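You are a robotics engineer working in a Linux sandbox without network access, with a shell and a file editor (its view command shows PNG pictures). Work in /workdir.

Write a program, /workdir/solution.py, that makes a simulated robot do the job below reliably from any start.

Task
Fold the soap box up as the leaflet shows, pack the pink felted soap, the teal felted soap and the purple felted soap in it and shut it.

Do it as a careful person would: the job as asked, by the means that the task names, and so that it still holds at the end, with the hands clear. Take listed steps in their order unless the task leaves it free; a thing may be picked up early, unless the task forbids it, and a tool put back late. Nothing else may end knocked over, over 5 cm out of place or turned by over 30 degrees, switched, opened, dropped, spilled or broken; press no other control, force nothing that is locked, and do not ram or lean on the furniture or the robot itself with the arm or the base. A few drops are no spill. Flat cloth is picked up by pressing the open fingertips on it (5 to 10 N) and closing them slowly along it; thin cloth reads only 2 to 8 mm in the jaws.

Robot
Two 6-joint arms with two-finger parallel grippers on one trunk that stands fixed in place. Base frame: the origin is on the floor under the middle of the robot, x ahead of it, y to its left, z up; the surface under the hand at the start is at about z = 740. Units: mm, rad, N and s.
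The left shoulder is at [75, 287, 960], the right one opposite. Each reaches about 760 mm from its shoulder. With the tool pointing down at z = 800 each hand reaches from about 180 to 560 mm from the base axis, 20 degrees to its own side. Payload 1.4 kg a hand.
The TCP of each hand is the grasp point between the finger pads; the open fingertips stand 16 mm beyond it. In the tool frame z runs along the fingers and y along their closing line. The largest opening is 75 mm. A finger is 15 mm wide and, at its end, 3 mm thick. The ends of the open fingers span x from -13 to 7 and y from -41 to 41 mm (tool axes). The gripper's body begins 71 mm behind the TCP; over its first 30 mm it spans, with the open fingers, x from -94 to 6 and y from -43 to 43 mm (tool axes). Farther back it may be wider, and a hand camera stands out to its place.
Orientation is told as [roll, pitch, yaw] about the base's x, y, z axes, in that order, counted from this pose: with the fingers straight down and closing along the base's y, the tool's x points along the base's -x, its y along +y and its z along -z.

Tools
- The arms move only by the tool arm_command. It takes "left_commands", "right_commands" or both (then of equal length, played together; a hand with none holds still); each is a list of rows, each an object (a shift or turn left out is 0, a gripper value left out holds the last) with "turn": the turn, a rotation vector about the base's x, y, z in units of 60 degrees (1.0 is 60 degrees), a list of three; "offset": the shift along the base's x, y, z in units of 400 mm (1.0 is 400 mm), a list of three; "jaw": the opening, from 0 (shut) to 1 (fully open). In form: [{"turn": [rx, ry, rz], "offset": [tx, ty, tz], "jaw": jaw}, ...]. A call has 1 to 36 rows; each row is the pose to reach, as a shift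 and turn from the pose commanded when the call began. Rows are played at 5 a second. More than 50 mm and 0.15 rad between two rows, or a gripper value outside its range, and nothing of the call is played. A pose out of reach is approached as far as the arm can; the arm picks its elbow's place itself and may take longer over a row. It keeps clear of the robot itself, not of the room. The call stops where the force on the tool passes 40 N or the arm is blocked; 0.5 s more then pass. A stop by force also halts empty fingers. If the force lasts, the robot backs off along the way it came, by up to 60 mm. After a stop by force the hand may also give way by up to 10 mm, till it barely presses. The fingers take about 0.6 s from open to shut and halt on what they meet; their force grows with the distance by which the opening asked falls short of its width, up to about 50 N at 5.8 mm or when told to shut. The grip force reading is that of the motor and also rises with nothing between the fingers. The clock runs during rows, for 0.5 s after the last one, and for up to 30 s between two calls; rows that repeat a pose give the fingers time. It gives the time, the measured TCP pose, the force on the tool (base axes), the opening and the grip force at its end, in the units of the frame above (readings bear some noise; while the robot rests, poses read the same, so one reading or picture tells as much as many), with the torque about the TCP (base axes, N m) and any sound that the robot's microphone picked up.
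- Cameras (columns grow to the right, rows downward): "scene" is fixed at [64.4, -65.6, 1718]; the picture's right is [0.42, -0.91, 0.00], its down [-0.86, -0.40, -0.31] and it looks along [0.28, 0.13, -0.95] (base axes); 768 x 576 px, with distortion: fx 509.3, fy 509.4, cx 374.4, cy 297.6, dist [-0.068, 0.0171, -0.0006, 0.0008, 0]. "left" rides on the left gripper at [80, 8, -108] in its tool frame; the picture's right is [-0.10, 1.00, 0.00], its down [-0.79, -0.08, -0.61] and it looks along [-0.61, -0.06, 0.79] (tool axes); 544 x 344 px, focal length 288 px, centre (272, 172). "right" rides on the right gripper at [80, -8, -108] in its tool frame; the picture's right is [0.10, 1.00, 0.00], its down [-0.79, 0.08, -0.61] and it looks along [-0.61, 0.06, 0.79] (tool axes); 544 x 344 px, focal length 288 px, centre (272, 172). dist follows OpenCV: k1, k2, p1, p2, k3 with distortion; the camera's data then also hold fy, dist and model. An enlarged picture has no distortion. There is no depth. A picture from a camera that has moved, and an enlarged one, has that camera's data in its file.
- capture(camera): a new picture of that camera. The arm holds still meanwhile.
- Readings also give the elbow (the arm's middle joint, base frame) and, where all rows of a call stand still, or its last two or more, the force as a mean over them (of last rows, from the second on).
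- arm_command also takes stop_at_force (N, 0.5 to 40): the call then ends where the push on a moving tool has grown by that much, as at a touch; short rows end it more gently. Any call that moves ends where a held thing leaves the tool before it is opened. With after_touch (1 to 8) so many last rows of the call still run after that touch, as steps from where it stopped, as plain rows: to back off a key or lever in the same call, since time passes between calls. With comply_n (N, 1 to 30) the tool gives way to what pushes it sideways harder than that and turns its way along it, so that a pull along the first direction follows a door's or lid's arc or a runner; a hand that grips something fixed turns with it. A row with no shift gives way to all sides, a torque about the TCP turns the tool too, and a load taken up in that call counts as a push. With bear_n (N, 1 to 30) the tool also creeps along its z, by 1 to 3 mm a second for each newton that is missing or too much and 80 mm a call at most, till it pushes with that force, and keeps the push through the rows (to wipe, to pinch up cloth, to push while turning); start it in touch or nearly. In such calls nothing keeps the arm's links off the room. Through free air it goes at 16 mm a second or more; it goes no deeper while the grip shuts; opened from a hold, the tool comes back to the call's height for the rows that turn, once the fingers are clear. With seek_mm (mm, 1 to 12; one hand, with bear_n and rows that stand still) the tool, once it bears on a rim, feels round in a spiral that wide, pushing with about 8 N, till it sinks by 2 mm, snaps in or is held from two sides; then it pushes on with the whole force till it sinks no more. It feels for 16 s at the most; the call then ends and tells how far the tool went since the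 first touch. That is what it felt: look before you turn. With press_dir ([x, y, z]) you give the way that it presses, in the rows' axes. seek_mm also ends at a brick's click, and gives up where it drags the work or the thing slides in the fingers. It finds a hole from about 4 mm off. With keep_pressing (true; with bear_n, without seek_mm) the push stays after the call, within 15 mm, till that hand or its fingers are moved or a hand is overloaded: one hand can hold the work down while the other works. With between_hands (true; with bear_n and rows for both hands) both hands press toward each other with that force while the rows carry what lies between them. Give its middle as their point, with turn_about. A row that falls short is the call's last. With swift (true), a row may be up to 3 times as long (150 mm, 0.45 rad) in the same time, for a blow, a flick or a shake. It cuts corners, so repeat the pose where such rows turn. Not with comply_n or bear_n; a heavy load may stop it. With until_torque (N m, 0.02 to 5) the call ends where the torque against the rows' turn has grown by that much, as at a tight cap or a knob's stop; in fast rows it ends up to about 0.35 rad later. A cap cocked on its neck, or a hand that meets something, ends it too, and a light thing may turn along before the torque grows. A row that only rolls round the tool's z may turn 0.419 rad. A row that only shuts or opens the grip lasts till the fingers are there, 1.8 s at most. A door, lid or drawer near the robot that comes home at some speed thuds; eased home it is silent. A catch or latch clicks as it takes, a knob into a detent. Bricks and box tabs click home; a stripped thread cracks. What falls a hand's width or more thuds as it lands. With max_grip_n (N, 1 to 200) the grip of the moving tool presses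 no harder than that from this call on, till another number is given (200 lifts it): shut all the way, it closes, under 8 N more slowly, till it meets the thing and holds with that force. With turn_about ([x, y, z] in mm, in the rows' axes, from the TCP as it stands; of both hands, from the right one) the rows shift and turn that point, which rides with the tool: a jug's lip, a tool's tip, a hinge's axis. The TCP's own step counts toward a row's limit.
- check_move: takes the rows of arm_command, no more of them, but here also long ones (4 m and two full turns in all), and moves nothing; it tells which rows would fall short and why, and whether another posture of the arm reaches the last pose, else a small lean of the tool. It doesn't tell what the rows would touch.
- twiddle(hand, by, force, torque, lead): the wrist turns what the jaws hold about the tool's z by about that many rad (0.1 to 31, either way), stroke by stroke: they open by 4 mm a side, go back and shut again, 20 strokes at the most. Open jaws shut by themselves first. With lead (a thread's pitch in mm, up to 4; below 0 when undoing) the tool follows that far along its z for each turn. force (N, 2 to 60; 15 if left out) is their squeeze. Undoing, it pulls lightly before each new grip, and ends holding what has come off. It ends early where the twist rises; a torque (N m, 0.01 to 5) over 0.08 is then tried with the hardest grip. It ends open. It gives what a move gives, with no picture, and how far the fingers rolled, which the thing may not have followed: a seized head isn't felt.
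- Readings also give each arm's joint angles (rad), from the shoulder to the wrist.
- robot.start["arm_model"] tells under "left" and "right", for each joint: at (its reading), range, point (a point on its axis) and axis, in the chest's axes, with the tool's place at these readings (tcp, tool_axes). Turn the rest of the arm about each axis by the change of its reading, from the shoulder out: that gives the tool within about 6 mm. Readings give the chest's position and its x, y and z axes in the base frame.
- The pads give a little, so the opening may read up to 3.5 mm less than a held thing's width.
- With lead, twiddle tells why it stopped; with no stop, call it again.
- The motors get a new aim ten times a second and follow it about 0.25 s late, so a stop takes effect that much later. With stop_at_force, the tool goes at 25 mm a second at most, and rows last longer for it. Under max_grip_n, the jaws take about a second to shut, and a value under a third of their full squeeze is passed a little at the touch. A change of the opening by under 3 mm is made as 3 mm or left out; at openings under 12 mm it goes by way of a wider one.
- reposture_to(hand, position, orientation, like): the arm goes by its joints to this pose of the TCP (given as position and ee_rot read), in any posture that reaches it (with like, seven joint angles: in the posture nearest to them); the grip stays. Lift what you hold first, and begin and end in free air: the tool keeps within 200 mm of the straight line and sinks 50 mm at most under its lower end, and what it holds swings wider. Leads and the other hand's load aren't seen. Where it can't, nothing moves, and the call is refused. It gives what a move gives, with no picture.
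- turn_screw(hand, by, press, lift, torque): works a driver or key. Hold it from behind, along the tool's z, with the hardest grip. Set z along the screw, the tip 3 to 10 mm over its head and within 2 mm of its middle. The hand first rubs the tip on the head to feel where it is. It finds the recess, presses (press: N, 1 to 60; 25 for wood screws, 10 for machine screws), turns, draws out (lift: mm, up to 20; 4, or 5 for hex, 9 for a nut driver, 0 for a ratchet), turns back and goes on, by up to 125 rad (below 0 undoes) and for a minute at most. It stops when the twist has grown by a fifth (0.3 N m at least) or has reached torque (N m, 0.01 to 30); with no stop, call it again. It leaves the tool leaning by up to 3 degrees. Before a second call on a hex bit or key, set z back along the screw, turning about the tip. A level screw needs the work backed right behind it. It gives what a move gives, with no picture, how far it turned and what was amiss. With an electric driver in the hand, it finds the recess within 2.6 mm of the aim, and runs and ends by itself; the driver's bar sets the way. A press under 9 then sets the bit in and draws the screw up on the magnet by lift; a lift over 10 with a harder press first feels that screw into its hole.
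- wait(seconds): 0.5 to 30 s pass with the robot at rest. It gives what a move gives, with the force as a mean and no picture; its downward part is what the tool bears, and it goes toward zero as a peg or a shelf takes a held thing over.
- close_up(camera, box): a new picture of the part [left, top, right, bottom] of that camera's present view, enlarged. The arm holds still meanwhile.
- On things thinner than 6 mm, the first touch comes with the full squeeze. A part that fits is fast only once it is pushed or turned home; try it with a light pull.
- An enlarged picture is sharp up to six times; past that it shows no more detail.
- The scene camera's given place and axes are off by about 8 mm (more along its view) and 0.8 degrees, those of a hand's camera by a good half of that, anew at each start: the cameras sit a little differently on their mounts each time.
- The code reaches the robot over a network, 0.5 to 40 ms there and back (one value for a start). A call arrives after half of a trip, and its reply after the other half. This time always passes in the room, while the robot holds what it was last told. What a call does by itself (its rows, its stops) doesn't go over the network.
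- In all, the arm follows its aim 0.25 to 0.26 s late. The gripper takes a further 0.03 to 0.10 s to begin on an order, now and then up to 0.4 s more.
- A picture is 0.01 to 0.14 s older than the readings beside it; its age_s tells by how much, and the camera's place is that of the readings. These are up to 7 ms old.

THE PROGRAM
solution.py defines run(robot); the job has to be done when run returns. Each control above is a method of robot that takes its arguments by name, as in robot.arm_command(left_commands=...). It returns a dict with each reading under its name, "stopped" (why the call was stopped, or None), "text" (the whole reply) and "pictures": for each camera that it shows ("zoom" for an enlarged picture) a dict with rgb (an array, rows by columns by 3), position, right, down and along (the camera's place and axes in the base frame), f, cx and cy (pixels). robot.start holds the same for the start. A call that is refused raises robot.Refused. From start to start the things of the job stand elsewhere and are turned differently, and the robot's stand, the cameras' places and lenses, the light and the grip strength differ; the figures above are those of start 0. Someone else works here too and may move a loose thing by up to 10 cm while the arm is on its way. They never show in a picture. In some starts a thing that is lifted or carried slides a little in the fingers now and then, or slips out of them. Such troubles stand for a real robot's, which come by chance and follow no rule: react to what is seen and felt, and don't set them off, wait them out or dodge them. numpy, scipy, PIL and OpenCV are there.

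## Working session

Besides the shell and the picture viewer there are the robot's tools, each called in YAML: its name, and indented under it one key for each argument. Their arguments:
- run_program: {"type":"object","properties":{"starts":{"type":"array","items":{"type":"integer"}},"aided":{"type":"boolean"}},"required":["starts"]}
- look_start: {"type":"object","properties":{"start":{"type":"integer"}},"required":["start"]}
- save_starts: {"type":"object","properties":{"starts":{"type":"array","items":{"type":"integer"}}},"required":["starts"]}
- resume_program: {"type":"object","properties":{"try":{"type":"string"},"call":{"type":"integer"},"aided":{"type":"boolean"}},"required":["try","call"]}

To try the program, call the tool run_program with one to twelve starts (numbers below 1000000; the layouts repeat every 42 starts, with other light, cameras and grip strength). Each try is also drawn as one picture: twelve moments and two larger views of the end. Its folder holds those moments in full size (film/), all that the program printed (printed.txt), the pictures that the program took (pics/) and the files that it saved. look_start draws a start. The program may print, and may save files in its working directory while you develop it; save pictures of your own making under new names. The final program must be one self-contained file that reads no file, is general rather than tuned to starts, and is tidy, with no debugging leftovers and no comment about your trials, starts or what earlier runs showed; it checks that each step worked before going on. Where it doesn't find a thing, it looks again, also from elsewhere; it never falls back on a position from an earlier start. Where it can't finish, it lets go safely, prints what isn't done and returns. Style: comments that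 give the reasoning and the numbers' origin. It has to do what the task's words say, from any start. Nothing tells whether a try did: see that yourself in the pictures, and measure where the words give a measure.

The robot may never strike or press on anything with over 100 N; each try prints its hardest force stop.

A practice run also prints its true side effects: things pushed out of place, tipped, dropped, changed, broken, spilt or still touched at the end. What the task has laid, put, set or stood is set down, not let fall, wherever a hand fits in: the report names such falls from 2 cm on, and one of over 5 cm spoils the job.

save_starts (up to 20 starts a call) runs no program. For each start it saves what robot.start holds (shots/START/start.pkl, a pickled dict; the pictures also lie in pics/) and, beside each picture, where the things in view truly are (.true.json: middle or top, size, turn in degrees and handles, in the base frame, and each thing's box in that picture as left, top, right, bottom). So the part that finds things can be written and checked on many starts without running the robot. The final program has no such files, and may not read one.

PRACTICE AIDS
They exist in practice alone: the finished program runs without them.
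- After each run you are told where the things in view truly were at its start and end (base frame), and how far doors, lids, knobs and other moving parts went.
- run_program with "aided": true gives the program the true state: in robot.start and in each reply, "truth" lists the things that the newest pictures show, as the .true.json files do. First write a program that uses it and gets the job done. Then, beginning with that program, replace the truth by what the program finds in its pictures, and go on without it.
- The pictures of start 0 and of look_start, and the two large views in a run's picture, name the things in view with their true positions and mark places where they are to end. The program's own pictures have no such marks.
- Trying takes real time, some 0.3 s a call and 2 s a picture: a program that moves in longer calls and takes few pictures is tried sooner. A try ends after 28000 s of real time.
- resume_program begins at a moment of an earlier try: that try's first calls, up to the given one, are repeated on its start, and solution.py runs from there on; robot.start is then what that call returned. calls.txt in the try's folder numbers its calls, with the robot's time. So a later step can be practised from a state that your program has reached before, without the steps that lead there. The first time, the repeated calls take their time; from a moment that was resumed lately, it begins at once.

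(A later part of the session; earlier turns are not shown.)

run_program:
  starts: [25,11]
  aided: true

```text
start 25: the program ran to its end; ended at 95 s after 54 calls; force stops 0; side effects: none; picture: runs/074_start25/film.png
truly, at the start (base frame, mm): soap box middle [388.0, 188.0, 741.0], turned -5.0 degrees; pink felted soap middle [485.0, -131.0, 755.0], turned -97.0 degrees; soap box inside top [388.0, 190.0, 743.0], turned -5.0 degrees; teal felted soap middle [569.0, -140.0, 755.0], turned -97.0 degrees; purple felted soap middle [654.0, -150.0, 755.0], turned -97.0 degrees; soap box left front ear middle [268.0, 87.0, 741.0], turned to -0.0 degrees (shut 90.0, open 0.0); soap box left side middle [278.0, 199.0, 741.0], turned to 0.0 degrees (shut 90.0, open 0.0); soap box front wall middle [377.0, 79.0, 741.0], turned to -0.0 degrees (shut 90.0, open 0.0); soap box wall top middle [375.0, 52.0, 741.0], turned to -0.0 degrees (shut 90.0, open 0.0); soap box inner wall middle [372.0, 26.0, 741.0], turned to 0.0 degrees (shut 90.0, open 0.0); soap box left back ear middle [289.0, 308.0, 741.0], turned to 0.0 degrees (shut 90.0, open 0.0); soap box right front ear middle [487.0, 66.0, 741.0], turned to -0.0 degrees (shut 90.0, open 0.0); soap box back wall middle [398.0, 298.0, 741.0], turned to -0.0 degrees (shut 90.0, open 0.0); soap box right side middle [497.0, 178.0, 741.0], turned to 0.0 degrees (shut 90.0, open 0.0); soap box right back ear middle [508.0, 287.0, 741.0], turned to 0.0 degrees (shut 90.0, open 0.0); soap box left lid wing middle [309.0, 415.0, 741.0], turned to 0.0 degrees (shut 90.0, open 0.0)
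truly, at the end (base frame, mm): soap box middle [388.0, 188.0, 741.0], turned -5.0 degrees; pink felted soap middle [485.0, -131.0, 755.0], turned -97.0 degrees; soap box inside top [388.0, 190.0, 743.0], turned -5.0 degrees; teal felted soap middle [569.0, -140.0, 755.0], turned -97.0 degrees; purple felted soap middle [654.0, -150.0, 755.0], turned -97.0 degrees; soap box left lid wing middle [309.0, 415.0, 741.0], turned to 0.0 degrees (shut 90.0, open 0.0); soap box left back ear middle [289.0, 308.0, 741.0], turned to 0.0 degrees (shut 90.0, open 0.0); soap box lid flap middle [418.0, 503.0, 741.0], turned to 0.0 degrees (shut 90.0, open 0.0); soap box lid middle [408.0, 403.0, 741.0], turned to 0.0 degrees (shut 90.0, open 0.0); soap box back wall middle [398.0, 298.0, 741.0], turned to -0.0 degrees (shut 90.0, open 0.0); soap box left side middle [278.0, 199.0, 741.0], turned to 0.0 degrees (shut 90.0, open 0.0); soap box right lid wing middle [508.0, 396.0, 741.0], turned to 0.0 degrees (shut 90.0, open 0.0); soap box right back ear middle [508.0, 287.0, 741.0], turned to 0.0 degrees (shut 90.0, open 0.0)
truly, parts that move: soap box left front ear turns from 90 (shut) to 0 (open) degrees: -0 at the start, -0 to -0 on the way, -0 at the end; soap box left side turns from 90 (shut) to 0 (open) degrees: 0 at the start, 0 to 0 on the way, 0 at the end; soap box front wall turns from 90 (shut) to 0 (open) degrees: -0 at the start, -0 to -0 on the way, -0 at the end; soap box wall top turns from 90 (shut) to 0 (open) degrees: -0 at the start, -0 to -0 on the way, -0 at the end; soap box inner wall turns from 90 (shut) to 0 (open) degrees: 0 at the start, 0 to 0 on the way, 0 at the end; soap box left back ear turns from 90 (shut) to 0 (open) degrees: 0 at the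 start, 0 to 0 on the way, 0 at the end; soap box right front ear turns from 90 (shut) to 0 (open) degrees: -0 at the start, -0 to -0 on the way, -0 at the end; soap box back wall turns from 90 (shut) to 0 (open) degrees: -0 at the start, -0 to -0 on the way, -0 at the end

start 11: the program ran to its end; ended at 759 s after 415 calls; force stops 0; side effects: none; picture: runs/074_start11/film.png
truly, at the start (base frame, mm): soap box middle [545.0, 94.0, 741.0], turned 29.0 degrees; pink felted soap middle [507.0, -360.0, 755.0], turned 11.0 degrees; soap box inside top [544.0, 96.0, 743.0], turned 29.0 degrees; teal felted soap middle [492.0, -277.0, 755.0], turned 11.0 degrees; purple felted soap middle [476.0, -193.0, 755.0], turned 11.0 degrees; soap box left back ear middle [396.0, 137.0, 741.0], turned to 0.0 degrees (shut 90.0, open 0.0); soap box left side middle [449.0, 41.0, 741.0], turned to 0.0 degrees (shut 90.0, open 0.0); soap box left lid wing middle [352.0, 237.0, 741.0], turned to 0.0 degrees (shut 90.0, open 0.0); soap box left front ear middle [503.0, -57.0, 741.0], turned to -0.0 degrees (shut 90.0, open 0.0); soap box back wall middle [492.0, 191.0, 741.0], turned to -0.0 degrees (shut 90.0, open 0.0); soap box lid middle [441.0, 283.0, 741.0], turned to 0.0 degrees (shut 90.0, open 0.0); soap box front wall middle [598.0, -2.0, 741.0], turned to -0.0 degrees (shut 90.0, open 0.0); soap box wall top middle [611.0, -26.0, 741.0], turned to -0.0 degrees (shut 90.0, open 0.0); soap box lid flap middle [393.0, 371.0, 741.0], turned to 0.0 degrees (shut 90.0, open 0.0); soap box inner wall middle [624.0, -49.0, 741.0], turned to 0.0 degrees (shut 90.0, open 0.0); soap tray middle [492.0, -277.0, 746.0], turned 11.0 degrees
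truly, at the end (base frame, mm): soap box middle [526.0, 150.0, 742.0], turned 19.0 degrees; pink felted soap middle [507.0, -360.0, 755.0], turned 11.0 degrees; soap box inside top [526.0, 151.0, 743.0], turned 19.0 degrees; teal felted soap middle [492.0, -277.0, 755.0], turned 11.0 degrees; purple felted soap middle [476.0, -193.0, 755.0], turned 11.0 degrees; soap box left lid wing middle [361.0, 324.0, 742.0], turned to 0.1 degrees (shut 90.0, open 0.0); soap box lid flap middle [424.0, 448.0, 742.0], turned to 0.0 degrees (shut 90.0, open 0.0); soap box lid middle [456.0, 353.0, 741.0], turned to 0.0 degrees (shut 90.0, open 0.0); soap box left back ear middle [405.0, 224.0, 765.0], turned to -1.3 degrees (shut 90.0, open 0.0); soap tray middle [492.0, -277.0, 746.0], turned 11.0 degrees
truly, parts that move: soap box left back ear turns from 90 (shut) to 0 (open) degrees: 0 at the start, -7.3 to 0.8 on the way, -1.3 at the end; soap box left side turns from 90 (shut) to 0 (open) degrees: 0 at the start, -0.1 to 137.7 on the way, 81.9 at the end; soap box left lid wing turns from 90 (shut) to 0 (open) degrees: 0 at the start, 0 to 0.1 on the way, 0.1 at the end; soap box left front ear turns from 90 (shut) to 0 (open) degrees: -0 at the start, -7.4 to 0.3 on the way, -1.3 at the end; soap box back wall turns from 90 (shut) to 0 (open) degrees: -0 at the start, -1.5 to -0 on the way, -0 at the end; soap box lid turns from 90 (shut) to 0 (open) degrees: 0 at the start, -0.1 to 0 on the way, 0 at the end; soap box front wall turns from 90 (shut) to 0 (open) degrees: -0 at the start, -0 to 1.3 on the way, 0.2 at the end; soap box wall top turns from 90 (shut) to 0 (open) degrees: -0 at the start, -0 to -0 on the way, 0 at the end
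```

```bash
cd /workdir; cat logs.sh; wc -l src/*.py dev.py; ./logs.sh 2 170 | head -150
```

```text
#!/bin/bash
# logs.sh N [width] [grep -v pattern]
cd /workdir; for d in $(ls -d runs/* | sort -t/ -k2 -n | tail -${1:-1}); do echo "== $d"; grep -v -E "${3:-^err}" $d/log.txt | sed "s/ the commanded pose is now the measured one//; s/np.float64//g" | cut -c1-${2:-170}; tail -4 $d/printed.txt | cut -c1-200; done
   232 src/a_geom.py
   334 src/b_see.py
   123 src/c_find.py
   371 src/d_move.py
   182 src/e_plan.py
   512 src/f_fold.py
   269 src/g_pack.py
   106 src/h_run.py
    71 dev.py
  2200 total
== runs/074_start11
STEP 0 finding the blank
survey 0.7 [732. 188.] 8 0.9 [544.  84.] 30
6   seen 549 94 29   0.81 | (545 94 29) 
 calibrate left 264.7 426.0 [ 0.3 -0.5  0.3 -3.6  0.   1.7] [561.2  92.4]
 calibrate left 241.0 358.0 [ 0.1 -0.6  0.5 -3.8 -0.5  1.3] [561.3  93.1]
 calibrate left 225.0 374.0 [ 0.3 -0.4  0.1 -3.4 -0.3  2. ] [559.9  92. ]
 calibrate right 230.0 282.0 [-0.3  2.  -0.4 -2.5  0.7 -1. ] [556.5  86.6]
 calibrate right 293.0 396.0 [-0.2  1.4  0.3 -1.7  2.  -0.5] [552.8  82.1]
 calibrate right 181.0 282.0 [-0.5  1.6 -0.2 -1.2  2.  -0.9] [552.6  82.1]
 check 511.8 634.0
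 edge 348.0 0.7 [740. 180.] 6
KEEP s0 call 22 cpu 2
STEP 1 the near side wall
plan the near 32.8 left {'along': 0, 'flip': -1, 'lean': 28}
25   seen 553 79 27   0.81 | (545 94 29) 
42   seen 553 79 27 near=1  0.81 | (546 94 29) 
plan the near 32.8 left {'along': 0, 'flip': -1, 'lean': 28}
59   seen 554 80 27 near=0  0.81 | (548 95 29) 
plan the near 32.8 left {'along': 0, 'flip': -1, 'lean': 28}
76   seen 555 80 27 near=1  0.80 | (548 95 29) 
plan the near 32.8 left {'along': 0, 'flip': -1, 'lean': 28}
93   seen 556 80 27 near=0  0.81 | (549 95 29) 
plan the near 21.1 left {'along': 40, 'flip': -1, 'lean': 28}
96   seen 556 81 27   0.82 | (549 95 29) 
MISHAP 102 the fingers have missed the card
107   seen 570 86 28 near=1  0.86 | (563 101 29) 
plan the near 32.8 left {'along': 0, 'flip': -1, 'lean': 28}
110   seen 571 85 28   0.81 | (563 101 29) 
127   seen 572 85 28 near=1  0.80 | (565 101 29) 
plan the near 32.8 left {'along': 0, 'flip': -1, 'lean': 28}
144   seen 573 85 28 near=1  0.80 | (565 101 29) 
plan the near 32.8 left {'along': 0, 'flip': -1, 'lean': 28}
161   seen 574 85 28 near=2  0.80 | (567 101 29) 
plan the near 32.8 left {'along': 0, 'flip': -1, 'lean': 28}
178   seen 575 85 28 near=1  0.79 | (567 101 29) 
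180   seen 574 86 28   0.87 | (567 101 29) 
room 3 20.6 11.2 (array([460., 140.]), 0.0)
plan sliding the box 19.7 right {'tilt': 36, 'away': -135, 'spin': 180}
plan sliding the box 62.7 left {'tilt': 12, 'away': 90, 'spin': 0}
184   seen 574 85 28   0.76 | (567 101 29) 
slid [460.8 136. ] 1.5 for [460. 140.] 0.0
204   seen 466 124 5   0.10 | (487 138 14) 
MISHAP 204 the box is not as expected
205   seen 466 125 5   0.10 | (487 138 14) 
find_box 0.9 [496. 124.] 12
207   seen 497 123 12   0.79 | (487 138 14) 
plan the near 25.4 left {'along': 0, 'flip': -1, 'lean': 15}
210   seen 496 123 12   0.79 | (487 138 14) 
226   seen 497 124 12 near=12  0.81 | (488 139 14) near=12
plan the near 25.6 left {'along': 0, 'flip': -1, 'lean': 15}
243   seen 499 124 12 near=24  0.83 | (490 139 14) near=25
plan the near 24.1 left {'along': 0, 'flip': -1, 'lean': 15}
258   seen 500 124 13 near=33  0.82 | (491 140 14) near=34
plan the near 21.1 left {'along': 0, 'flip': -1, 'lean': 28}
261   seen 501 124 13   0.84 | (491 140 14) 
276   seen 500 122 13 near=72  0.83 | (490 140 14) near=72
plan the near 43.7 left {'along': 0, 'flip': -1, 'lean': 28}
287 flat (490 140 14) NBE=-3 near=136 NFE=-3
294   seen 501 122 13 near=79 NFE=-1 NBE=-45  0.82 | (491 140 15) NBE=-1 near=80 NFE=-1
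plan the near 43.7 left {'along': 0, 'flip': -1, 'lean': 28}
305 flat (491 140 15) near=135
312   seen 505 122 13 near=80 NFE=-1 NBE=-45  0.80 | (495 141 15) near=81
plan the near 43.7 left {'along': 0, 'flip': -1, 'lean': 28}
323 flat (495 141 15) near=99
330   seen 510 124 14 near=81 NFE=-1 NBE=-45  0.82 | (500 142 16) near=82
MISHAP 330 the near panel does not stay up
335   seen 510 125 14  !NBE=-45 0.79 | (500 142 16) 
plan the near 43.7 left {'along': 0, 'flip': -1, 'lean': 28}
338   seen 510 124 14  !NBE=-45 0.82 | (500 142 16) 
349 flat (500 142 16) NBE=-7 near=137 NFE=-7
356   seen 512 124 14 near=81 NFE=-1 NBE=-45  0.83 | (502 142 16) NBE=-1 near=82 NFE=-1
plan the near 43.7 left {'along': 0, 'flip': -1, 'lean': 28}
367 flat (502 143 16) near=135
374   seen 516 124 14 near=81 NFE=-1 NBE=-45  0.83 | (506 143 16) near=82
plan the near 43.7 left {'along': 0, 'flip': -1, 'lean': 28}
385 flat (506 143 16) near=99
392   seen 522 126 15 near=81 NFE=-1 NBE=-45  0.82 | (512 145 17) near=82
MISHAP 392 the near panel does not stay up
397   seen 522 127 15  !NBE=-45 0.80 | (512 145 17) 
plan the near 40.4 left {'along': 0, 'flip': -1, 'lean': 28}
400   seen 522 126 15  !NBE=-45 0.82 | (512 145 17) 
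411 flat (512 145 17) NBE=-7 near=137 NFE=-7
MISHAP 411 a pose is out of reach
GIVEUP a pose is out of reach
== runs/074_start25
STEP 0 finding the blank
survey 0.8 [612. 304.] 6 0.9 [360. 184.] -6
6   seen 374 181 -5   0.88 | (388 188 -5) 
 calibrate left 178.0 298.0 [ 0.4 -1.   0.4  0.1  0.2  1.4] [386.5 185.5]
 calibrate left 172.0 351.0 [ 0.2 -0.7  0.5 -0.7 -0.4  1. ] [387.3 185.1]
MISHAP 10 the blank is not where it was
survey 0.8 [612. 304.] 6 0.9 [360. 184.] -6
16   seen 374 181 -5   0.88 | (388 188 -5) 
 calibrate left 182.0 302.0 [ 0.5 -0.9  0.5  0.1  0.2  1.4] [386.6 185.7]
 calibrate left 175.0 351.0 [ 0.2 -0.8  0.8 -0.7 -0.5  1. ] [386.7 185.5]
MISHAP 20 the blank is not where it was
survey 0.8 [612. 304.] 6 0.9 [360. 184.] -6
26   seen 374 181 -5   0.88 | (388 188 -5) 
 calibrate left 180.0 300.0 [ 0.4 -1.   0.4  0.   0.1  1.6] [386.4 185.2]
 calibrate left 173.0 347.0 [ 0.2 -0.6  0.5 -0.7 -0.4  1.2] [387.8 184.4]
MISHAP 30 the blank is not where it was
survey 0.8 [612. 304.] 6 0.9 [360. 184.] -6
36   seen 374 180 -5   0.88 | (388 188 -5) 
 calibrate left 183.0 301.0 [ 0.4 -0.9  0.5  0.   0.2  1.4] [386.6 185.4]
 calibrate left 173.0 356.0 [ 0.2 -0.8  0.7 -0.7 -0.4  1.1] [386.7 185.2]
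MISHAP 40 the blank is not where it was
survey 0.8 [612. 304.] 6 0.9 [360. 184.] -6
46   seen 374 181 -5   0.88 | (388 188 -5) 
 calibrate left 185.0 304.0 [ 0.4 -0.9  0.5 -0.   0.1  1.5] [386.3 185.3]
 calibrate left 174.9 336.0 [ 0.2 -0.7  0.8 -0.8 -0.4  1.1] [386.3 184.9]
MISHAP 50 the blank is not where it was
GIVEUP the blank is not where it was
```

```bash
cd /workdir; cat src/a_geom.py src/b_see.py
```

```text
"""Folds the soap box as its leaflet shows, packs the three soaps and shuts it.

The card's outline is fitted to every picture. That tells where the box lies and how far each crease
is folded, and it calibrates the arms and cameras. A crease keeps about 0.63 of the angle at which it
was held for some seconds, less 5 degrees, so every panel is bent well past its place.
"""
import contextlib
import functools
import itertools
import re
from collections import namedtuple

import cv2
import numpy as np
from scipy.ndimage import gaussian_filter, map_coordinates, maximum_filter1d
from scipy.spatial.distance import cdist
from scipy.spatial.transform import Rotation
from dev import *  #D

HANDS = ("left", "right")
TABLE = 740.0
EX, EY, EZ = np.eye(3)


class GiveUp(Exception):
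    """A step has failed and cannot be repaired."""


class Mishap(Exception):
    """Something went otherwise than planned: back off, look again and repeat the step."""


def vec(*x):
    return np.array(x, float)


def unit(x):
    return np.asarray(x, float) / np.linalg.norm(x)


def sin(deg):
    return np.sin(np.radians(deg))


def cos(deg):
    return np.cos(np.radians(deg))


def level(deg):
    return vec(cos(deg), sin(deg), 0)


def rot(rotvec):
    return cv2.Rodrigues(np.asarray(rotvec, float))[0]


def turn(axis, deg):
    return rot(np.asarray(axis, float) * np.radians(deg))


def rotvec(R):
    return Rotation.from_matrix(R).as_rotvec()


def aim(along, closing):
    """Tool axes for fingers that point `along` and close as near to `closing` as that allows."""
    z = unit(along)
    y = unit(closing - z * (z @ closing))
    return np.c_[np.cross(y, z), y, z]


# ---------------------------------------------------------------- the arms
# Link lengths and ranges are those of robot.start["arm_model"], without its locked third joint.

SIDE = {"left": -1, "right": 1}
DOWN = np.diag([-1.0, 1, -1])
Q_MIN = vec(-2.583, -1.536, 0.035, -1.536, 0.035, -2.059)
Q_MAX = vec(3.019, 2.059, 3.054, 1.536, 3.107, 2.059)
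Q_SQUARE = vec(0, 0, np.pi / 2, np.pi / 2, np.pi / 2, 0)
WRIST_TO_TCP = vec(44, 0, 166.3)


def shoulder(hand):
    return vec(60, -300 * SIDE[hand], 960)


def links(hand, q):
    """Place and axes of the six links; the last is the tool."""
    s, d = SIDE[hand], q - Q_SQUARE
    R1 = rot(EZ * s * d[0])
    R2 = R1 @ rot(EY * d[1])
    R3 = R2 @ rot(EY * d[2])
    R4 = R3 @ rot(EY * d[3])
    R5 = R4 @ rot(-EX * s * d[4])
    R6 = R5 @ rot(-EZ * s * d[5]) @ DOWN
    p1 = shoulder(hand)
    p2 = p1 + R1 @ [20, 0, 0]
    p3 = p2 + R2 @ [0, 0, 264]
    p4 = p3 + R3 @ [245, 0, 60]
    p5 = p4 + R4 @ [0, 0, -74]
    return [(p1, R1), (p2, R2), (p3, R3), (p4, R4), (p5, R5), (p5 + R6 @ WRIST_TO_TCP, R6)]


def forward(hand, q):
    return links(hand, q)[5]


def inverse(hand, p, R):
    """Joint angles (elbow up) for a tool pose, or None beyond the arm's length."""
    s = SIDE[hand]
    w = p - R @ WRIST_TO_TCP - shoulder(hand)
    swing = np.arctan2(w[1], w[0])
    Q = rot(-EZ * swing) @ R @ DOWN
    pitch = np.arctan2(Q[0, 2], Q[2, 2])
    x = np.hypot(w[0], w[1]) - 20 + 74 * np.sin(pitch)
    z = w[2] + 74 * np.cos(pitch)
    k = (264 ** 2 + x * x + z * z - 245 ** 2 - 60 ** 2) / (2 * 264 * np.hypot(x, z))
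    if abs(k) > 1:
        return None
    upper = np.arctan2(x, z) - np.arccos(k)
    fore = np.arctan2(x - 264 * np.sin(upper), z - 264 * np.cos(upper)) - np.arctan2(245, 60)
    lean, roll = np.arcsin(np.clip(-Q[1, 2], -1, 1)), np.arctan2(Q[1, 0], Q[1, 1])
    return Q_SQUARE + [s * swing, upper, fore - upper, pitch - fore, -s * lean, -s * roll]


def joint_room(q):
    """Radians to the nearest end of a joint's range."""
    return -1.0 if q is None else min((q - Q_MIN).min(), (Q_MAX - q).min())


def jacobian(hand, q, point):
    """Motion (mm, rad) of a point that rides with the tool, for each radian of each joint."""
    L, s = links(hand, q), SIDE[hand]
    axes = np.array([s * L[0][1][:, 2], L[1][1][:, 1], L[2][1][:, 1], L[3][1][:, 1],
                     -s * L[4][1][:, 0], -s * L[4][1][:, 2]])
    pivots = np.array([L[i][0] for i in (0, 1, 2, 3, 4, 4)])
    return np.c_[np.cross(axes, point - pivots), axes].T


# ---------------------------------------------------------------- the blank
# Box frame: origin under the middle of the base, u (x) to the far side wall, v (y) to the lid.
# The outline was measured in enlarged pictures of the flat blank.

CARD = 2.7
HALF = 86.5
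WALL = 47.0


def mirrored(outline):
    return [(-u, v) for u, v in outline[::-1]]


def symmetric(half):
    return half + mirrored(half)


# name: parent, a point on the crease, the crease's axis (folding up is positive), outline
PANELS = {
    "base": (None, None, None, symmetric([(HALF, -HALF), (HALF, HALF)])),
    "front": ("base", (0, -HALF), (-1, 0), symmetric([(88, -133.5), (88, -HALF)])),
    "top": ("front", (0, -133.5), (-1, 0), symmetric([(84, -140.5), (84, -133.5)])),
    "inner": ("top", (0, -140.5), (-1, 0),
              symmetric([(31, -185), (32, -188), (63, -188), (64, -185), (80.6, -185), (83.8, -140.5)])),
    "back": ("base", (0, HALF), (1, 0), symmetric([(86, HALF), (86, 133.5)])),
    "lid": ("back", (0, 133.5), (1, 0), symmetric([(82, 133.5), (82, 295.5), (76.5, 297)])),
    "flap": ("lid", (0, 297), (1, 0), symmetric([(76.5, 297), (65.5, 334)])),
}
for _name, _s in (("far", 1), ("near", -1)):
    _own = (lambda outline: outline) if _s > 0 else mirrored
    PANELS[_name] = ("base", (HALF * _s, 0), (0, -_s),
                     _own([(HALF, -83.2), (133.4, -83.2), (133.4, 83.2), (HALF, 83.2)]))
    PANELS[_name + " front ear"] = (_name, (0, -83.2), (-1, 0), _own(
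        [(89.3, -83.2), (89.3, -142.9), (121.4, -142.9), (131.4, -122.5), (131.4, -83.2)]))
    PANELS[_name + " back ear"] = (_name, (0, 83.2), (1, 0), _own(
        [(89.3, 83.2), (131.4, 83.2), (131.4, 117.5), (121, 137.1), (89.3, 137.1)]))
    PANELS[_name + " wing"] = ("lid", (82 * _s, 0), (0, -_s), _own(
        [(82, 138.4), (90.5, 140.4), (99, 146.3), (106.2, 154.6), (112.9, 166), (120.7, 182),
         (120.7, 273.3), (82, 288.5)]))
SLOTS = [[(29, -81.7), (29, -77.7), (66, -77.7), (66, -81.7)]]
SLOTS.append(mirrored(SLOTS[0]))
NAMES = list(PANELS)


def lineage(name):
    """The creases between the base and a panel."""
    return [] if name == "base" else lineage(PANELS[name][0]) + [name]


def inside(outline, x):
    """Which of the points x lie in the polygon."""
    a = np.asarray(outline, float)
    b = np.roll(a, -1, 0)
    u, v = x[:, :1], x[:, 1:2]
    rise = np.where(b[:, 1] == a[:, 1], 1e-9, b[:, 1] - a[:, 1])
    crossed = ((a[:, 1] > v) != (b[:, 1] > v)) & (u < a[:, 0] + (v - a[:, 1]) * (b[:, 0] - a[:, 0]) / rise)
    return crossed.sum(1) % 2 == 1


class Box:
    """Where the blank lies and how far each crease is folded (degrees)."""

    def __init__(self, xy, yaw, angles=None):
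        self.xy, self.yaw = vec(*xy), float(yaw)
        self.angles = dict.fromkeys(NAMES[1:], 0.0) | (angles or {})

    def changed(self, angles=None):
        return Box(self.xy, self.yaw, self.angles | (angles or {}))

    @property
    def R(self):
        return turn(EZ, self.yaw)

    def world(self, x):
        return np.asarray(x, float) @ self.R.T + [*self.xy, TABLE]

    def local(self, x):
        return (np.asarray(x, float) - [*self.xy, TABLE]) @ self.R

    def placed(self):
        """For each panel, the turn and shift that take its flat coordinates into the base frame."""
        out = {"base": (self.R, vec(*self.xy, TABLE))}
        for name in NAMES[1:]:
            parent, point, axis, _ = PANELS[name]
            R, pivot = turn([*axis, 0], self.angles[name]), vec(*point, CARD / 2)
            Rp, tp = out[parent]
            out[name] = Rp @ R, Rp @ (pivot - R @ pivot) + tp
        return out

    def point(self, name, u, v):
        """Box coordinates of the point of a panel that lay at u, v in the flat blank."""
        R, t = self.placed()[name]
        return self.local(R @ [u, v, CARD / 2] + t)


# ---------------------------------------------------------------- seeing the card

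def edge_samples(step=3.0):
    """Points along the panels' borders: panel, place, outward normal and, on a crease, its name."""
    rows = []
    for name, outline in [(n, PANELS[n][3]) for n in NAMES] + [("base", s) for s in SLOTS]:
        corners = np.array(outline, float)
        for a, b in zip(corners, np.roll(corners, -1, 0)):
            length = np.linalg.norm(b - a)
            along = (b - a) / length
            normal = vec(along[1], -along[0])
            for s in np.arange(2, length - 1.9, step):
                x = a + along * s
                met = [n for n in NAMES if outline not in SLOTS and inside(PANELS[n][3], (x + normal * 0.4)[None])[0]]
                crease = 0 if not met else NAMES.index(name if PANELS[name][0] == met[0] else met[0])
                rows.append([NAMES.index(name), *x, *normal, crease])
    rows = np.array(rows)
    return rows[:, 0].astype(int), rows[:, 1:3], rows[:, 3:5], rows[:, 5].astype(int)


EDGE_PANEL, EDGE_AT, EDGE_OUT, EDGE_CREASE = edge_samples()
MOVES_WITH = {n: np.array([n in lineage(m) for m in NAMES]) for n in NAMES[1:]}


# The unknowns: the box's x, y and yaw; for each arm six joint offsets and its camera's shift and
# turn on the mount; the same shift and turn for the scene camera.
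ERRORS = {"left": slice(3, 15), "right": slice(15, 27), "scene": slice(27, 33)}
UNKNOWNS = 33


def white_balance(picture):
    """Gains that give the bench the green that it has in neutral light."""
    rgb = np.asarray(picture["rgb"], np.float32)
    green = rgb[..., 1] - rgb[..., 0] > 0.05 * (rgb[..., 0] + rgb[..., 1] + 8)
    return vec(92, 113, 100) / np.median(rgb[green], 0) if green.mean() > 0.05 else np.ones(3)


class View:
    """A picture and its camera: "scene", or a hand's with the joint readings q."""

    def __init__(self, picture, camera, gains, q=None, flex=0):
        self.camera, self.q = camera, None if q is None else q + flex
        self.rgb = gaussian_filter((picture["rgb"] * gains).astype(np.float32), (0.7, 0.7, 0))
        self.covered = np.zeros(self.rgb.shape[:2], np.uint8)
        self.focal = vec(picture["f"], picture.get("fy", picture["f"]))
        self.centre = vec(picture["cx"], picture["cy"])
        self.dist = picture.get("dist")
        u, _, vt = np.linalg.svd(np.array([picture["right"], picture["down"], picture["along"]], float).T)
        self.p, self.R = vec(*picture["position"]), u @ vt
        p, R = (np.zeros(3), np.eye(3)) if q is None else forward(camera, q)
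        self.mount = R.T @ (self.p - p), R.T @ self.R
        # Red less green is above zero on card and below on the table, in light and in shade.
        self.tan = self.rgb[..., 0] - self.rgb[..., 1]
        self.light = self.rgb[..., 0] + self.rgb[..., 1] + 8

    def correct(self, state, jitter=np.zeros(6)):
        """Puts the camera where the known errors have it; returns how it moves with each of them."""
        errors = state[ERRORS[self.camera]]
        p, R = (np.zeros(3), np.eye(3)) if self.q is None else forward(self.camera, self.q + errors[:6])
        self.p = p + R @ (self.mount[0] + errors[-6:-3]) + jitter[:3]
        self.R = rot(jitter[3:]) @ R @ rot(errors[-3:]) @ self.mount[1]
        on_mount = np.kron(np.eye(2), R)
        return on_mount if self.q is None else np.c_[jacobian(self.camera, self.q, self.p), on_mount]

    def project(self, x):
        c = (x - self.p) @ self.R
        n = c[..., :2] / np.maximum(c[..., 2:], 10)
        if self.dist is not None:
            k1, k2, p1, p2, k3 = self.dist
            a, b = n[..., 0], n[..., 1]
            r = np.minimum(a * a + b * b, 1.5)
            gain = 1 + k1 * r + k2 * r * r + k3 * r ** 3
            n = np.stack([a * gain + 2 * p1 * a * b + p2 * (r + 2 * a * a),
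                          b * gain + p1 * (r + 2 * b * b) + 2 * p2 * a * b], -1)
        return self.centre + self.focal * n

    def sample(self, image, px):
        return map_coordinates(image, [px[..., 1], px[..., 0]], float, order=1, cval=np.nan)

    def cover(self, spheres):
        """Marks what the arms hide."""
        self.covered[:] = 0
        depths = (spheres[:, :3] - self.p) @ self.R[:, 2]
        for px, radius, depth in zip(self.project(spheres[:, :3]), spheres[:, 3], depths):
            if depth > radius + 35 and abs(px).max() < 3000:
                cv2.circle(self.covered, (int(px[0]), int(px[1])), int(self.focal[0] * radius / depth), 1, -1)

    def shows(self, px):
        return self.sample(self.covered, px) < 0.5


def visible_edges(box, view, only=None):
    """The card's contour in a view: panel, place, pixel, outward normal and whether card lies behind."""
    placed = box.placed()
    eye = view.p
    R = np.array([placed[n][0] for n in NAMES])[EDGE_PANEL]
    t = np.array([placed[n][1] for n in NAMES])[EDGE_PANEL]
    face = R[:, :, 2]
    x = np.einsum("nij,nj->ni", R[:, :, :2], EDGE_AT) + face * CARD / 2 + t
    out = np.einsum("nij,nj->ni", R[:, :, :2], EDGE_OUT)
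    # A crease only makes a contour once it is well folded.
    fold = vec(90, *(box.angles[n] for n in NAMES[1:]))[EDGE_CREASE]
    keep = (fold > 40) & (True if only is None else only[EDGE_PANEL])
    panel, x, out, face, cut = EDGE_PANEL[keep], x[keep], out[keep], face[keep], EDGE_CREASE[keep] == 0
    # Of the two corners of a cut, the contour is the one that stands out as seen from the camera.
    facing = np.sign(((eye - x) * face).sum(1))
    open_cut = ((eye - x) * out).sum(1) > 0
    x = x + face * (facing * np.where(open_cut, -0.6, 1) * CARD / 2)[:, None]
    px = view.project(x)
    along = np.cross(face, out)
    tangent = view.project(x + along) - px
    normal = tangent[:, ::-1] * [1, -1] / (np.linalg.norm(tangent, axis=1)[:, None] + 1e-9)
    outward = ((view.project(x + out) - px) * normal).sum(1)
    normal *= np.sign(outward)[:, None]
    # Follow the ray just outside the contour: card before it hides it, card behind it backs it.
    aside = np.cross(along, x - eye)
    aside *= (np.sign((aside * out).sum(1)) / np.linalg.norm(aside, axis=1))[:, None]
    ray = x + aside * np.where(cut, 1.2, 2.5)[:, None] - eye
    reach = np.linalg.norm(ray, axis=1)
    hidden, backed = np.zeros((2, len(x)), bool)
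    for i, name in enumerate(NAMES):
        Rn, tn = placed[name]
        e, d = (eye - tn) @ Rn, ray @ Rn
        s = (CARD / 2 - e[2]) / (d[:, 2] + 1e-9)
        hit = e[:2] + d[:, :2] * s[:, None]
        met = inside(PANELS[name][3], hit) & (s > 0) & (panel != i)
        if name == "base":
            met &= ~inside(SLOTS[0], hit) & ~inside(SLOTS[1], hit)
        hidden |= met & ((s - 1) * reach < 4)
        backed |= met
    h, w = view.tan.shape
    ok = ~hidden & (px > 3).all(1) & (px < [w - 4, h - 4]).all(1) & ((x - eye) @ view.R[:, 2] > 40) & view.shows(px)
    return panel[ok], x[ok], px[ok], normal[ok], backed[ok]


def edge_strength(view, px, normal, backed, reach):
    """How much like the card's contour the picture is, in half pixels along each normal (0 to 1)."""
    offsets = np.arange(-reach - 2, reach + 2.01, 0.5)
    line = px[:, None] + normal[:, None] * offsets[:, None]
    tan, light = view.sample(view.tan, line), view.sample(view.light, line)
    hue = tan / light
    own, other = hue[:, :-8], hue[:, 8:]
    on_table = (tan[:, 2:-6] - tan[:, 6:-2]) / light[:, :-8] / 0.10 * (own > 0.03) * (other < -0.025)
    on_card = abs(np.log(light[:, 2:-6] / light[:, 6:-2])) / 0.25 * (own > 0.04) * (other > 0.04)
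    return offsets[4:-4], np.nan_to_num(np.where(backed[:, None], on_card, on_table))


def match_edges(box, view, reach, only=None):
    """Contour points and how far outward (px) the picture has them."""
    panel, x, px, normal, backed = visible_edges(box, view, only)
    offsets, strength = edge_strength(view, px, normal, backed, reach)
    rows = np.arange(len(px))
    k = (strength * (1 - 0.4 * abs(offsets) / reach))[:, 1:-1].argmax(1) + 1
    a, b, c = strength[rows, k - 1], strength[rows, k], strength[rows, k + 1]
    shift = offsets[k] + 0.5 * np.clip((a - c) / (2 * np.minimum(a - 2 * b + c, -1e-6)), -1, 1)
    ok = b > 0.3
    return panel[ok], x[ok], px[ok], normal[ok], shift[ok], backed[ok]


def agreement(box, views, only=None, reach=1.5):
    """Number of contour points that the pictures bear out, and of those that should show."""
    found = total = 0
    for view in views:
        _, _, px, normal, backed = visible_edges(box, view, only)
        if len(px):
            strength = edge_strength(view, px, normal, backed, reach)[1].max(1)
            found += (np.minimum(strength / 0.6, 1) * np.where(backed, 0.6, 1)).sum()
            total += np.where(backed, 0.6, 1).sum()
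    return found, total


def finger_tips(view):
    """Pixels of the two open fingertips: the tops of the dark shapes that rise into the picture."""
    tips = []
    for left, right in ((150, 255), (290, 395)):
        light = view.light[95:215, left:right]
        dark = (light < 0.55 * np.percentile(light, 85)) & (abs(view.tan[95:215, left:right]) < 0.07 * light + 3)
        count, labels = cv2.connectedComponents(cv2.morphologyEx(dark.astype(np.uint8), cv2.MORPH_OPEN, np.ones((3, 3))))
        finger = labels == np.bincount(labels[-1], dark[-1], count)[1:].argmax() + 1 if count > 1 else dark
        rows, columns = np.nonzero(finger)
        if not len(rows):
            return None
        top = rows <= rows.min() + 2
        column = columns[top].mean()
        # The end is where the brightness is half way from the finger's to the background's.
        down = np.arange(rows.min() - 4, rows.min() + 4.01, 0.1) + 95
        profile = view.sample(view.light, np.c_[down * 0 + column + left, down])
        tips.append([column + left, down[np.argmax(profile < (profile[0] + profile[-1]) / 2)]])
    return np.array(tips)


class Belief:
    """A Kalman filter of the unknowns, and the creases' angles."""

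    def __init__(self):
        arm = np.r_[np.radians([1, 1.5, 2, 2.5, 2, 2.5]), 4.5, 3.5, 4.5, np.radians([0.5] * 3)]
        self.state = np.zeros(UNKNOWNS)
        self.cov = np.diag(np.r_[10, 10, 0.05, arm, arm, [9] * 3, np.radians([0.9] * 3)] ** 2)
        self.angles = dict.fromkeys(NAMES[1:], 0.0)

    @property
    def box(self):
        return Box(self.state[:2], np.degrees(self.state[2]), self.angles)

    def put(self, box):
        self.state[:3], self.angles = [*box.xy, np.radians(box.yaw)], dict(box.angles)

    def copy(self):
        other = Belief()
        other.state, other.cov, other.angles = self.state.copy(), self.cov.copy(), dict(self.angles)
        return other

    def loosen(self, mm, deg):
        """The box may have moved by about this much."""
        self.cov[:3, :3] += np.diag(vec(mm, mm, np.radians(deg)) ** 2)

    def offsets(self, hand):
        return self.state[ERRORS[hand]][:6]

    def learn_mount(self, view, tips):
        """The fingertips' pixels tell how the camera really sits on the hand."""
        part = np.arange(UNKNOWNS)[ERRORS[view.camera]][6:]

        def pixels(state):
            view.correct(state)
            p, R = forward(view.camera, view.q + state[ERRORS[view.camera]][:6])
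            return view.project(vec([6, -39, 15.3], [6, 39, 15.3]) @ R.T + p).ravel()

        J = np.zeros((4, UNKNOWNS))
        start = self.state.copy()
        for _ in range(3):
            now = pixels(self.state)
            for i in part:
                J[:, i] = (pixels(self.state + np.eye(UNKNOWNS)[i] * 1e-3) - now) / 1e-3
            gain = self.cov @ J.T @ np.linalg.inv(J @ self.cov @ J.T + np.eye(4) * 0.5 ** 2)
            self.state = start + gain @ (tips.ravel() - now + J @ (self.state - start))
        self.cov -= gain @ J @ self.cov

    def fitted(self, views, folds=None, reaches=(10, 6, 4, 3, 3), jitter=1.0, only=None):
        """The belief after fitting the card's contour in the views.

        `folds` tells for some creases by how many degrees they may be off. Each view may be off by
        a further `jitter` mm and 0.15 degrees as many times: the play that joint offsets leave.
        """
        folds = folds or {}
        first = UNKNOWNS + len(folds)
        size = first + 6 * len(views)
        prior = np.zeros((size, size))
        prior[:UNKNOWNS, :UNKNOWNS] = np.linalg.inv(self.cov)
        play = np.tile(np.repeat([jitter, np.radians(0.15) * jitter], 3), len(views))
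        prior[UNKNOWNS:, UNKNOWNS:] = np.diag(np.r_[np.radians(list(folds.values())), play] ** -2)
        change, new = np.zeros(size), self.copy()
        for reach in reaches:
            box = new.box
            placed = box.placed()
            J, shifts, trust = [], [], []
            for i, view in enumerate(views):
                own = slice(first + 6 * i, first + 6 * i + 6)
                moves = view.correct(new.state, change[own])
                panel, x, px, normal, shift, backed = match_edges(box, view, reach, only)
                g = np.stack([((view.project(x + e) - px) * normal).sum(1) for e in (EX, EY, EZ)], 1)
                rows = np.zeros((len(x), size))
                rows[:, :2], rows[:, 2] = g[:, :2], np.cross(x - placed["base"][1], g)[:, 2]
                for j, name in enumerate(folds):
                    R, t = placed[name]
                    pivot, axis = R @ [*PANELS[name][1], CARD / 2] + t, R @ [*PANELS[name][2], 0]
                    rows[:, UNKNOWNS + j] = np.cross(x - pivot, g) @ axis * MOVES_WITH[name][panel]
                rows[:, own] = -np.c_[g, np.cross(x - view.p, g)]
                rows[:, ERRORS[view.camera]] = rows[:, own] @ moves
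                J.append(rows)
                shifts.append(shift)
                # Neighbouring points err together: each counts as good to 1.5 px, card on card to 3 px.
                trust.append(np.where(backed, 3.0, 1.5) ** -2)
            J, shifts, trust = np.vstack(J), np.concatenate(shifts), np.concatenate(trust)
            step = np.zeros(size)
            for scale in np.geomspace(reach, max(reach / 6, 1), 8):
                weight = trust / (1 + ((shifts - J @ step) / scale) ** 2) ** 2
                information = J.T @ (J * weight[:, None]) + prior
                step = np.linalg.solve(information, J.T @ (weight * shifts) - prior @ change)
            change += step
            new.state = self.state + change[:UNKNOWNS]
            for name, angle in zip(folds, change[UNKNOWNS:first]):
                new.angles[name] = self.angles[name] + np.degrees(angle)
        for i, view in enumerate(views):
            view.correct(new.state, change[first + 6 * i:first + 6 * i + 6])
        new.cov = np.linalg.inv(information)[:UNKNOWNS, :UNKNOWNS]
        return new

    def shifted_to_fit(self, views, only, mm, deg):
        """The belief with the box at the best of a grid of places, judged by the panels `only`."""
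        steps = [np.linspace(-k, k, n) for k, n in ((mm, 25), (mm, 25), (np.radians(deg), 11))]
        grid = np.array(list(itertools.product(*steps)))
        score, box = -2 * ((grid / grid.max(0)) ** 2).sum(1), self.box
        for view in views:
            view.correct(self.state)
            _, x, px, normal, backed = visible_edges(box, view, only)
            if len(x):
                g = np.stack([((view.project(x + e) - px) * normal).sum(1) for e in (EX, EY, EZ)], 1)
                shift = grid @ np.c_[g[:, :2], np.cross(x - box.world([0, 0, 0]), g)[:, 2]].T
                reach = int(min(abs(shift).max(), 70)) + 1
                strength = maximum_filter1d(np.minimum(edge_strength(view, px, normal, backed, reach)[1], 0.6), 9)
                k = np.clip(np.rint(2 * (shift + reach)).astype(int), 0, 4 * reach)
                score += strength[np.arange(len(x)), k] @ np.where(backed, 0.4, 1)
        new = self.copy()
        new.state[:3] += grid[score.argmax()]
        return new

    def best_angles(self, views, names, candidates):
        """Of the candidates for a crease and those that hang on it, the angles that the views bear out best."""
        def merit(angles):
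            found, total = agreement(self.box.changed(angles), views, MOVES_WITH[names[0]], 2.0)
            return found - 0.3 * total

        for view in views:
            view.correct(self.state)
        return max((dict(zip(names, np.atleast_1d(row))) for row in candidates), key=merit)

    def followed(self, views, unsure, mm=20, deg=5):
        """The belief after the box has moved a little and the creases in `unsure` have changed.

        Its keys are tuples of creases, its values the angles that they may have now.
        """
        changed = [name for names in unsure for name in names]
        still = ~np.any([MOVES_WITH[name] for name in changed] + [np.zeros(len(NAMES), bool)], 0)
        new = self.shifted_to_fit(views, still, mm, deg)
        new.loosen(mm / 3, deg / 3)
        if unsure:
            rough = new.fitted(views, reaches=(6, 4, 3), only=still)
            for names, candidates in unsure.items():
                rough.angles |= rough.best_angles(views, names, candidates)
            new.state[:3], new.angles = rough.state[:3], rough.angles
        return new.fitted(views, dict.fromkeys(changed, 4), reaches=(6, 4, 3, 3))
```

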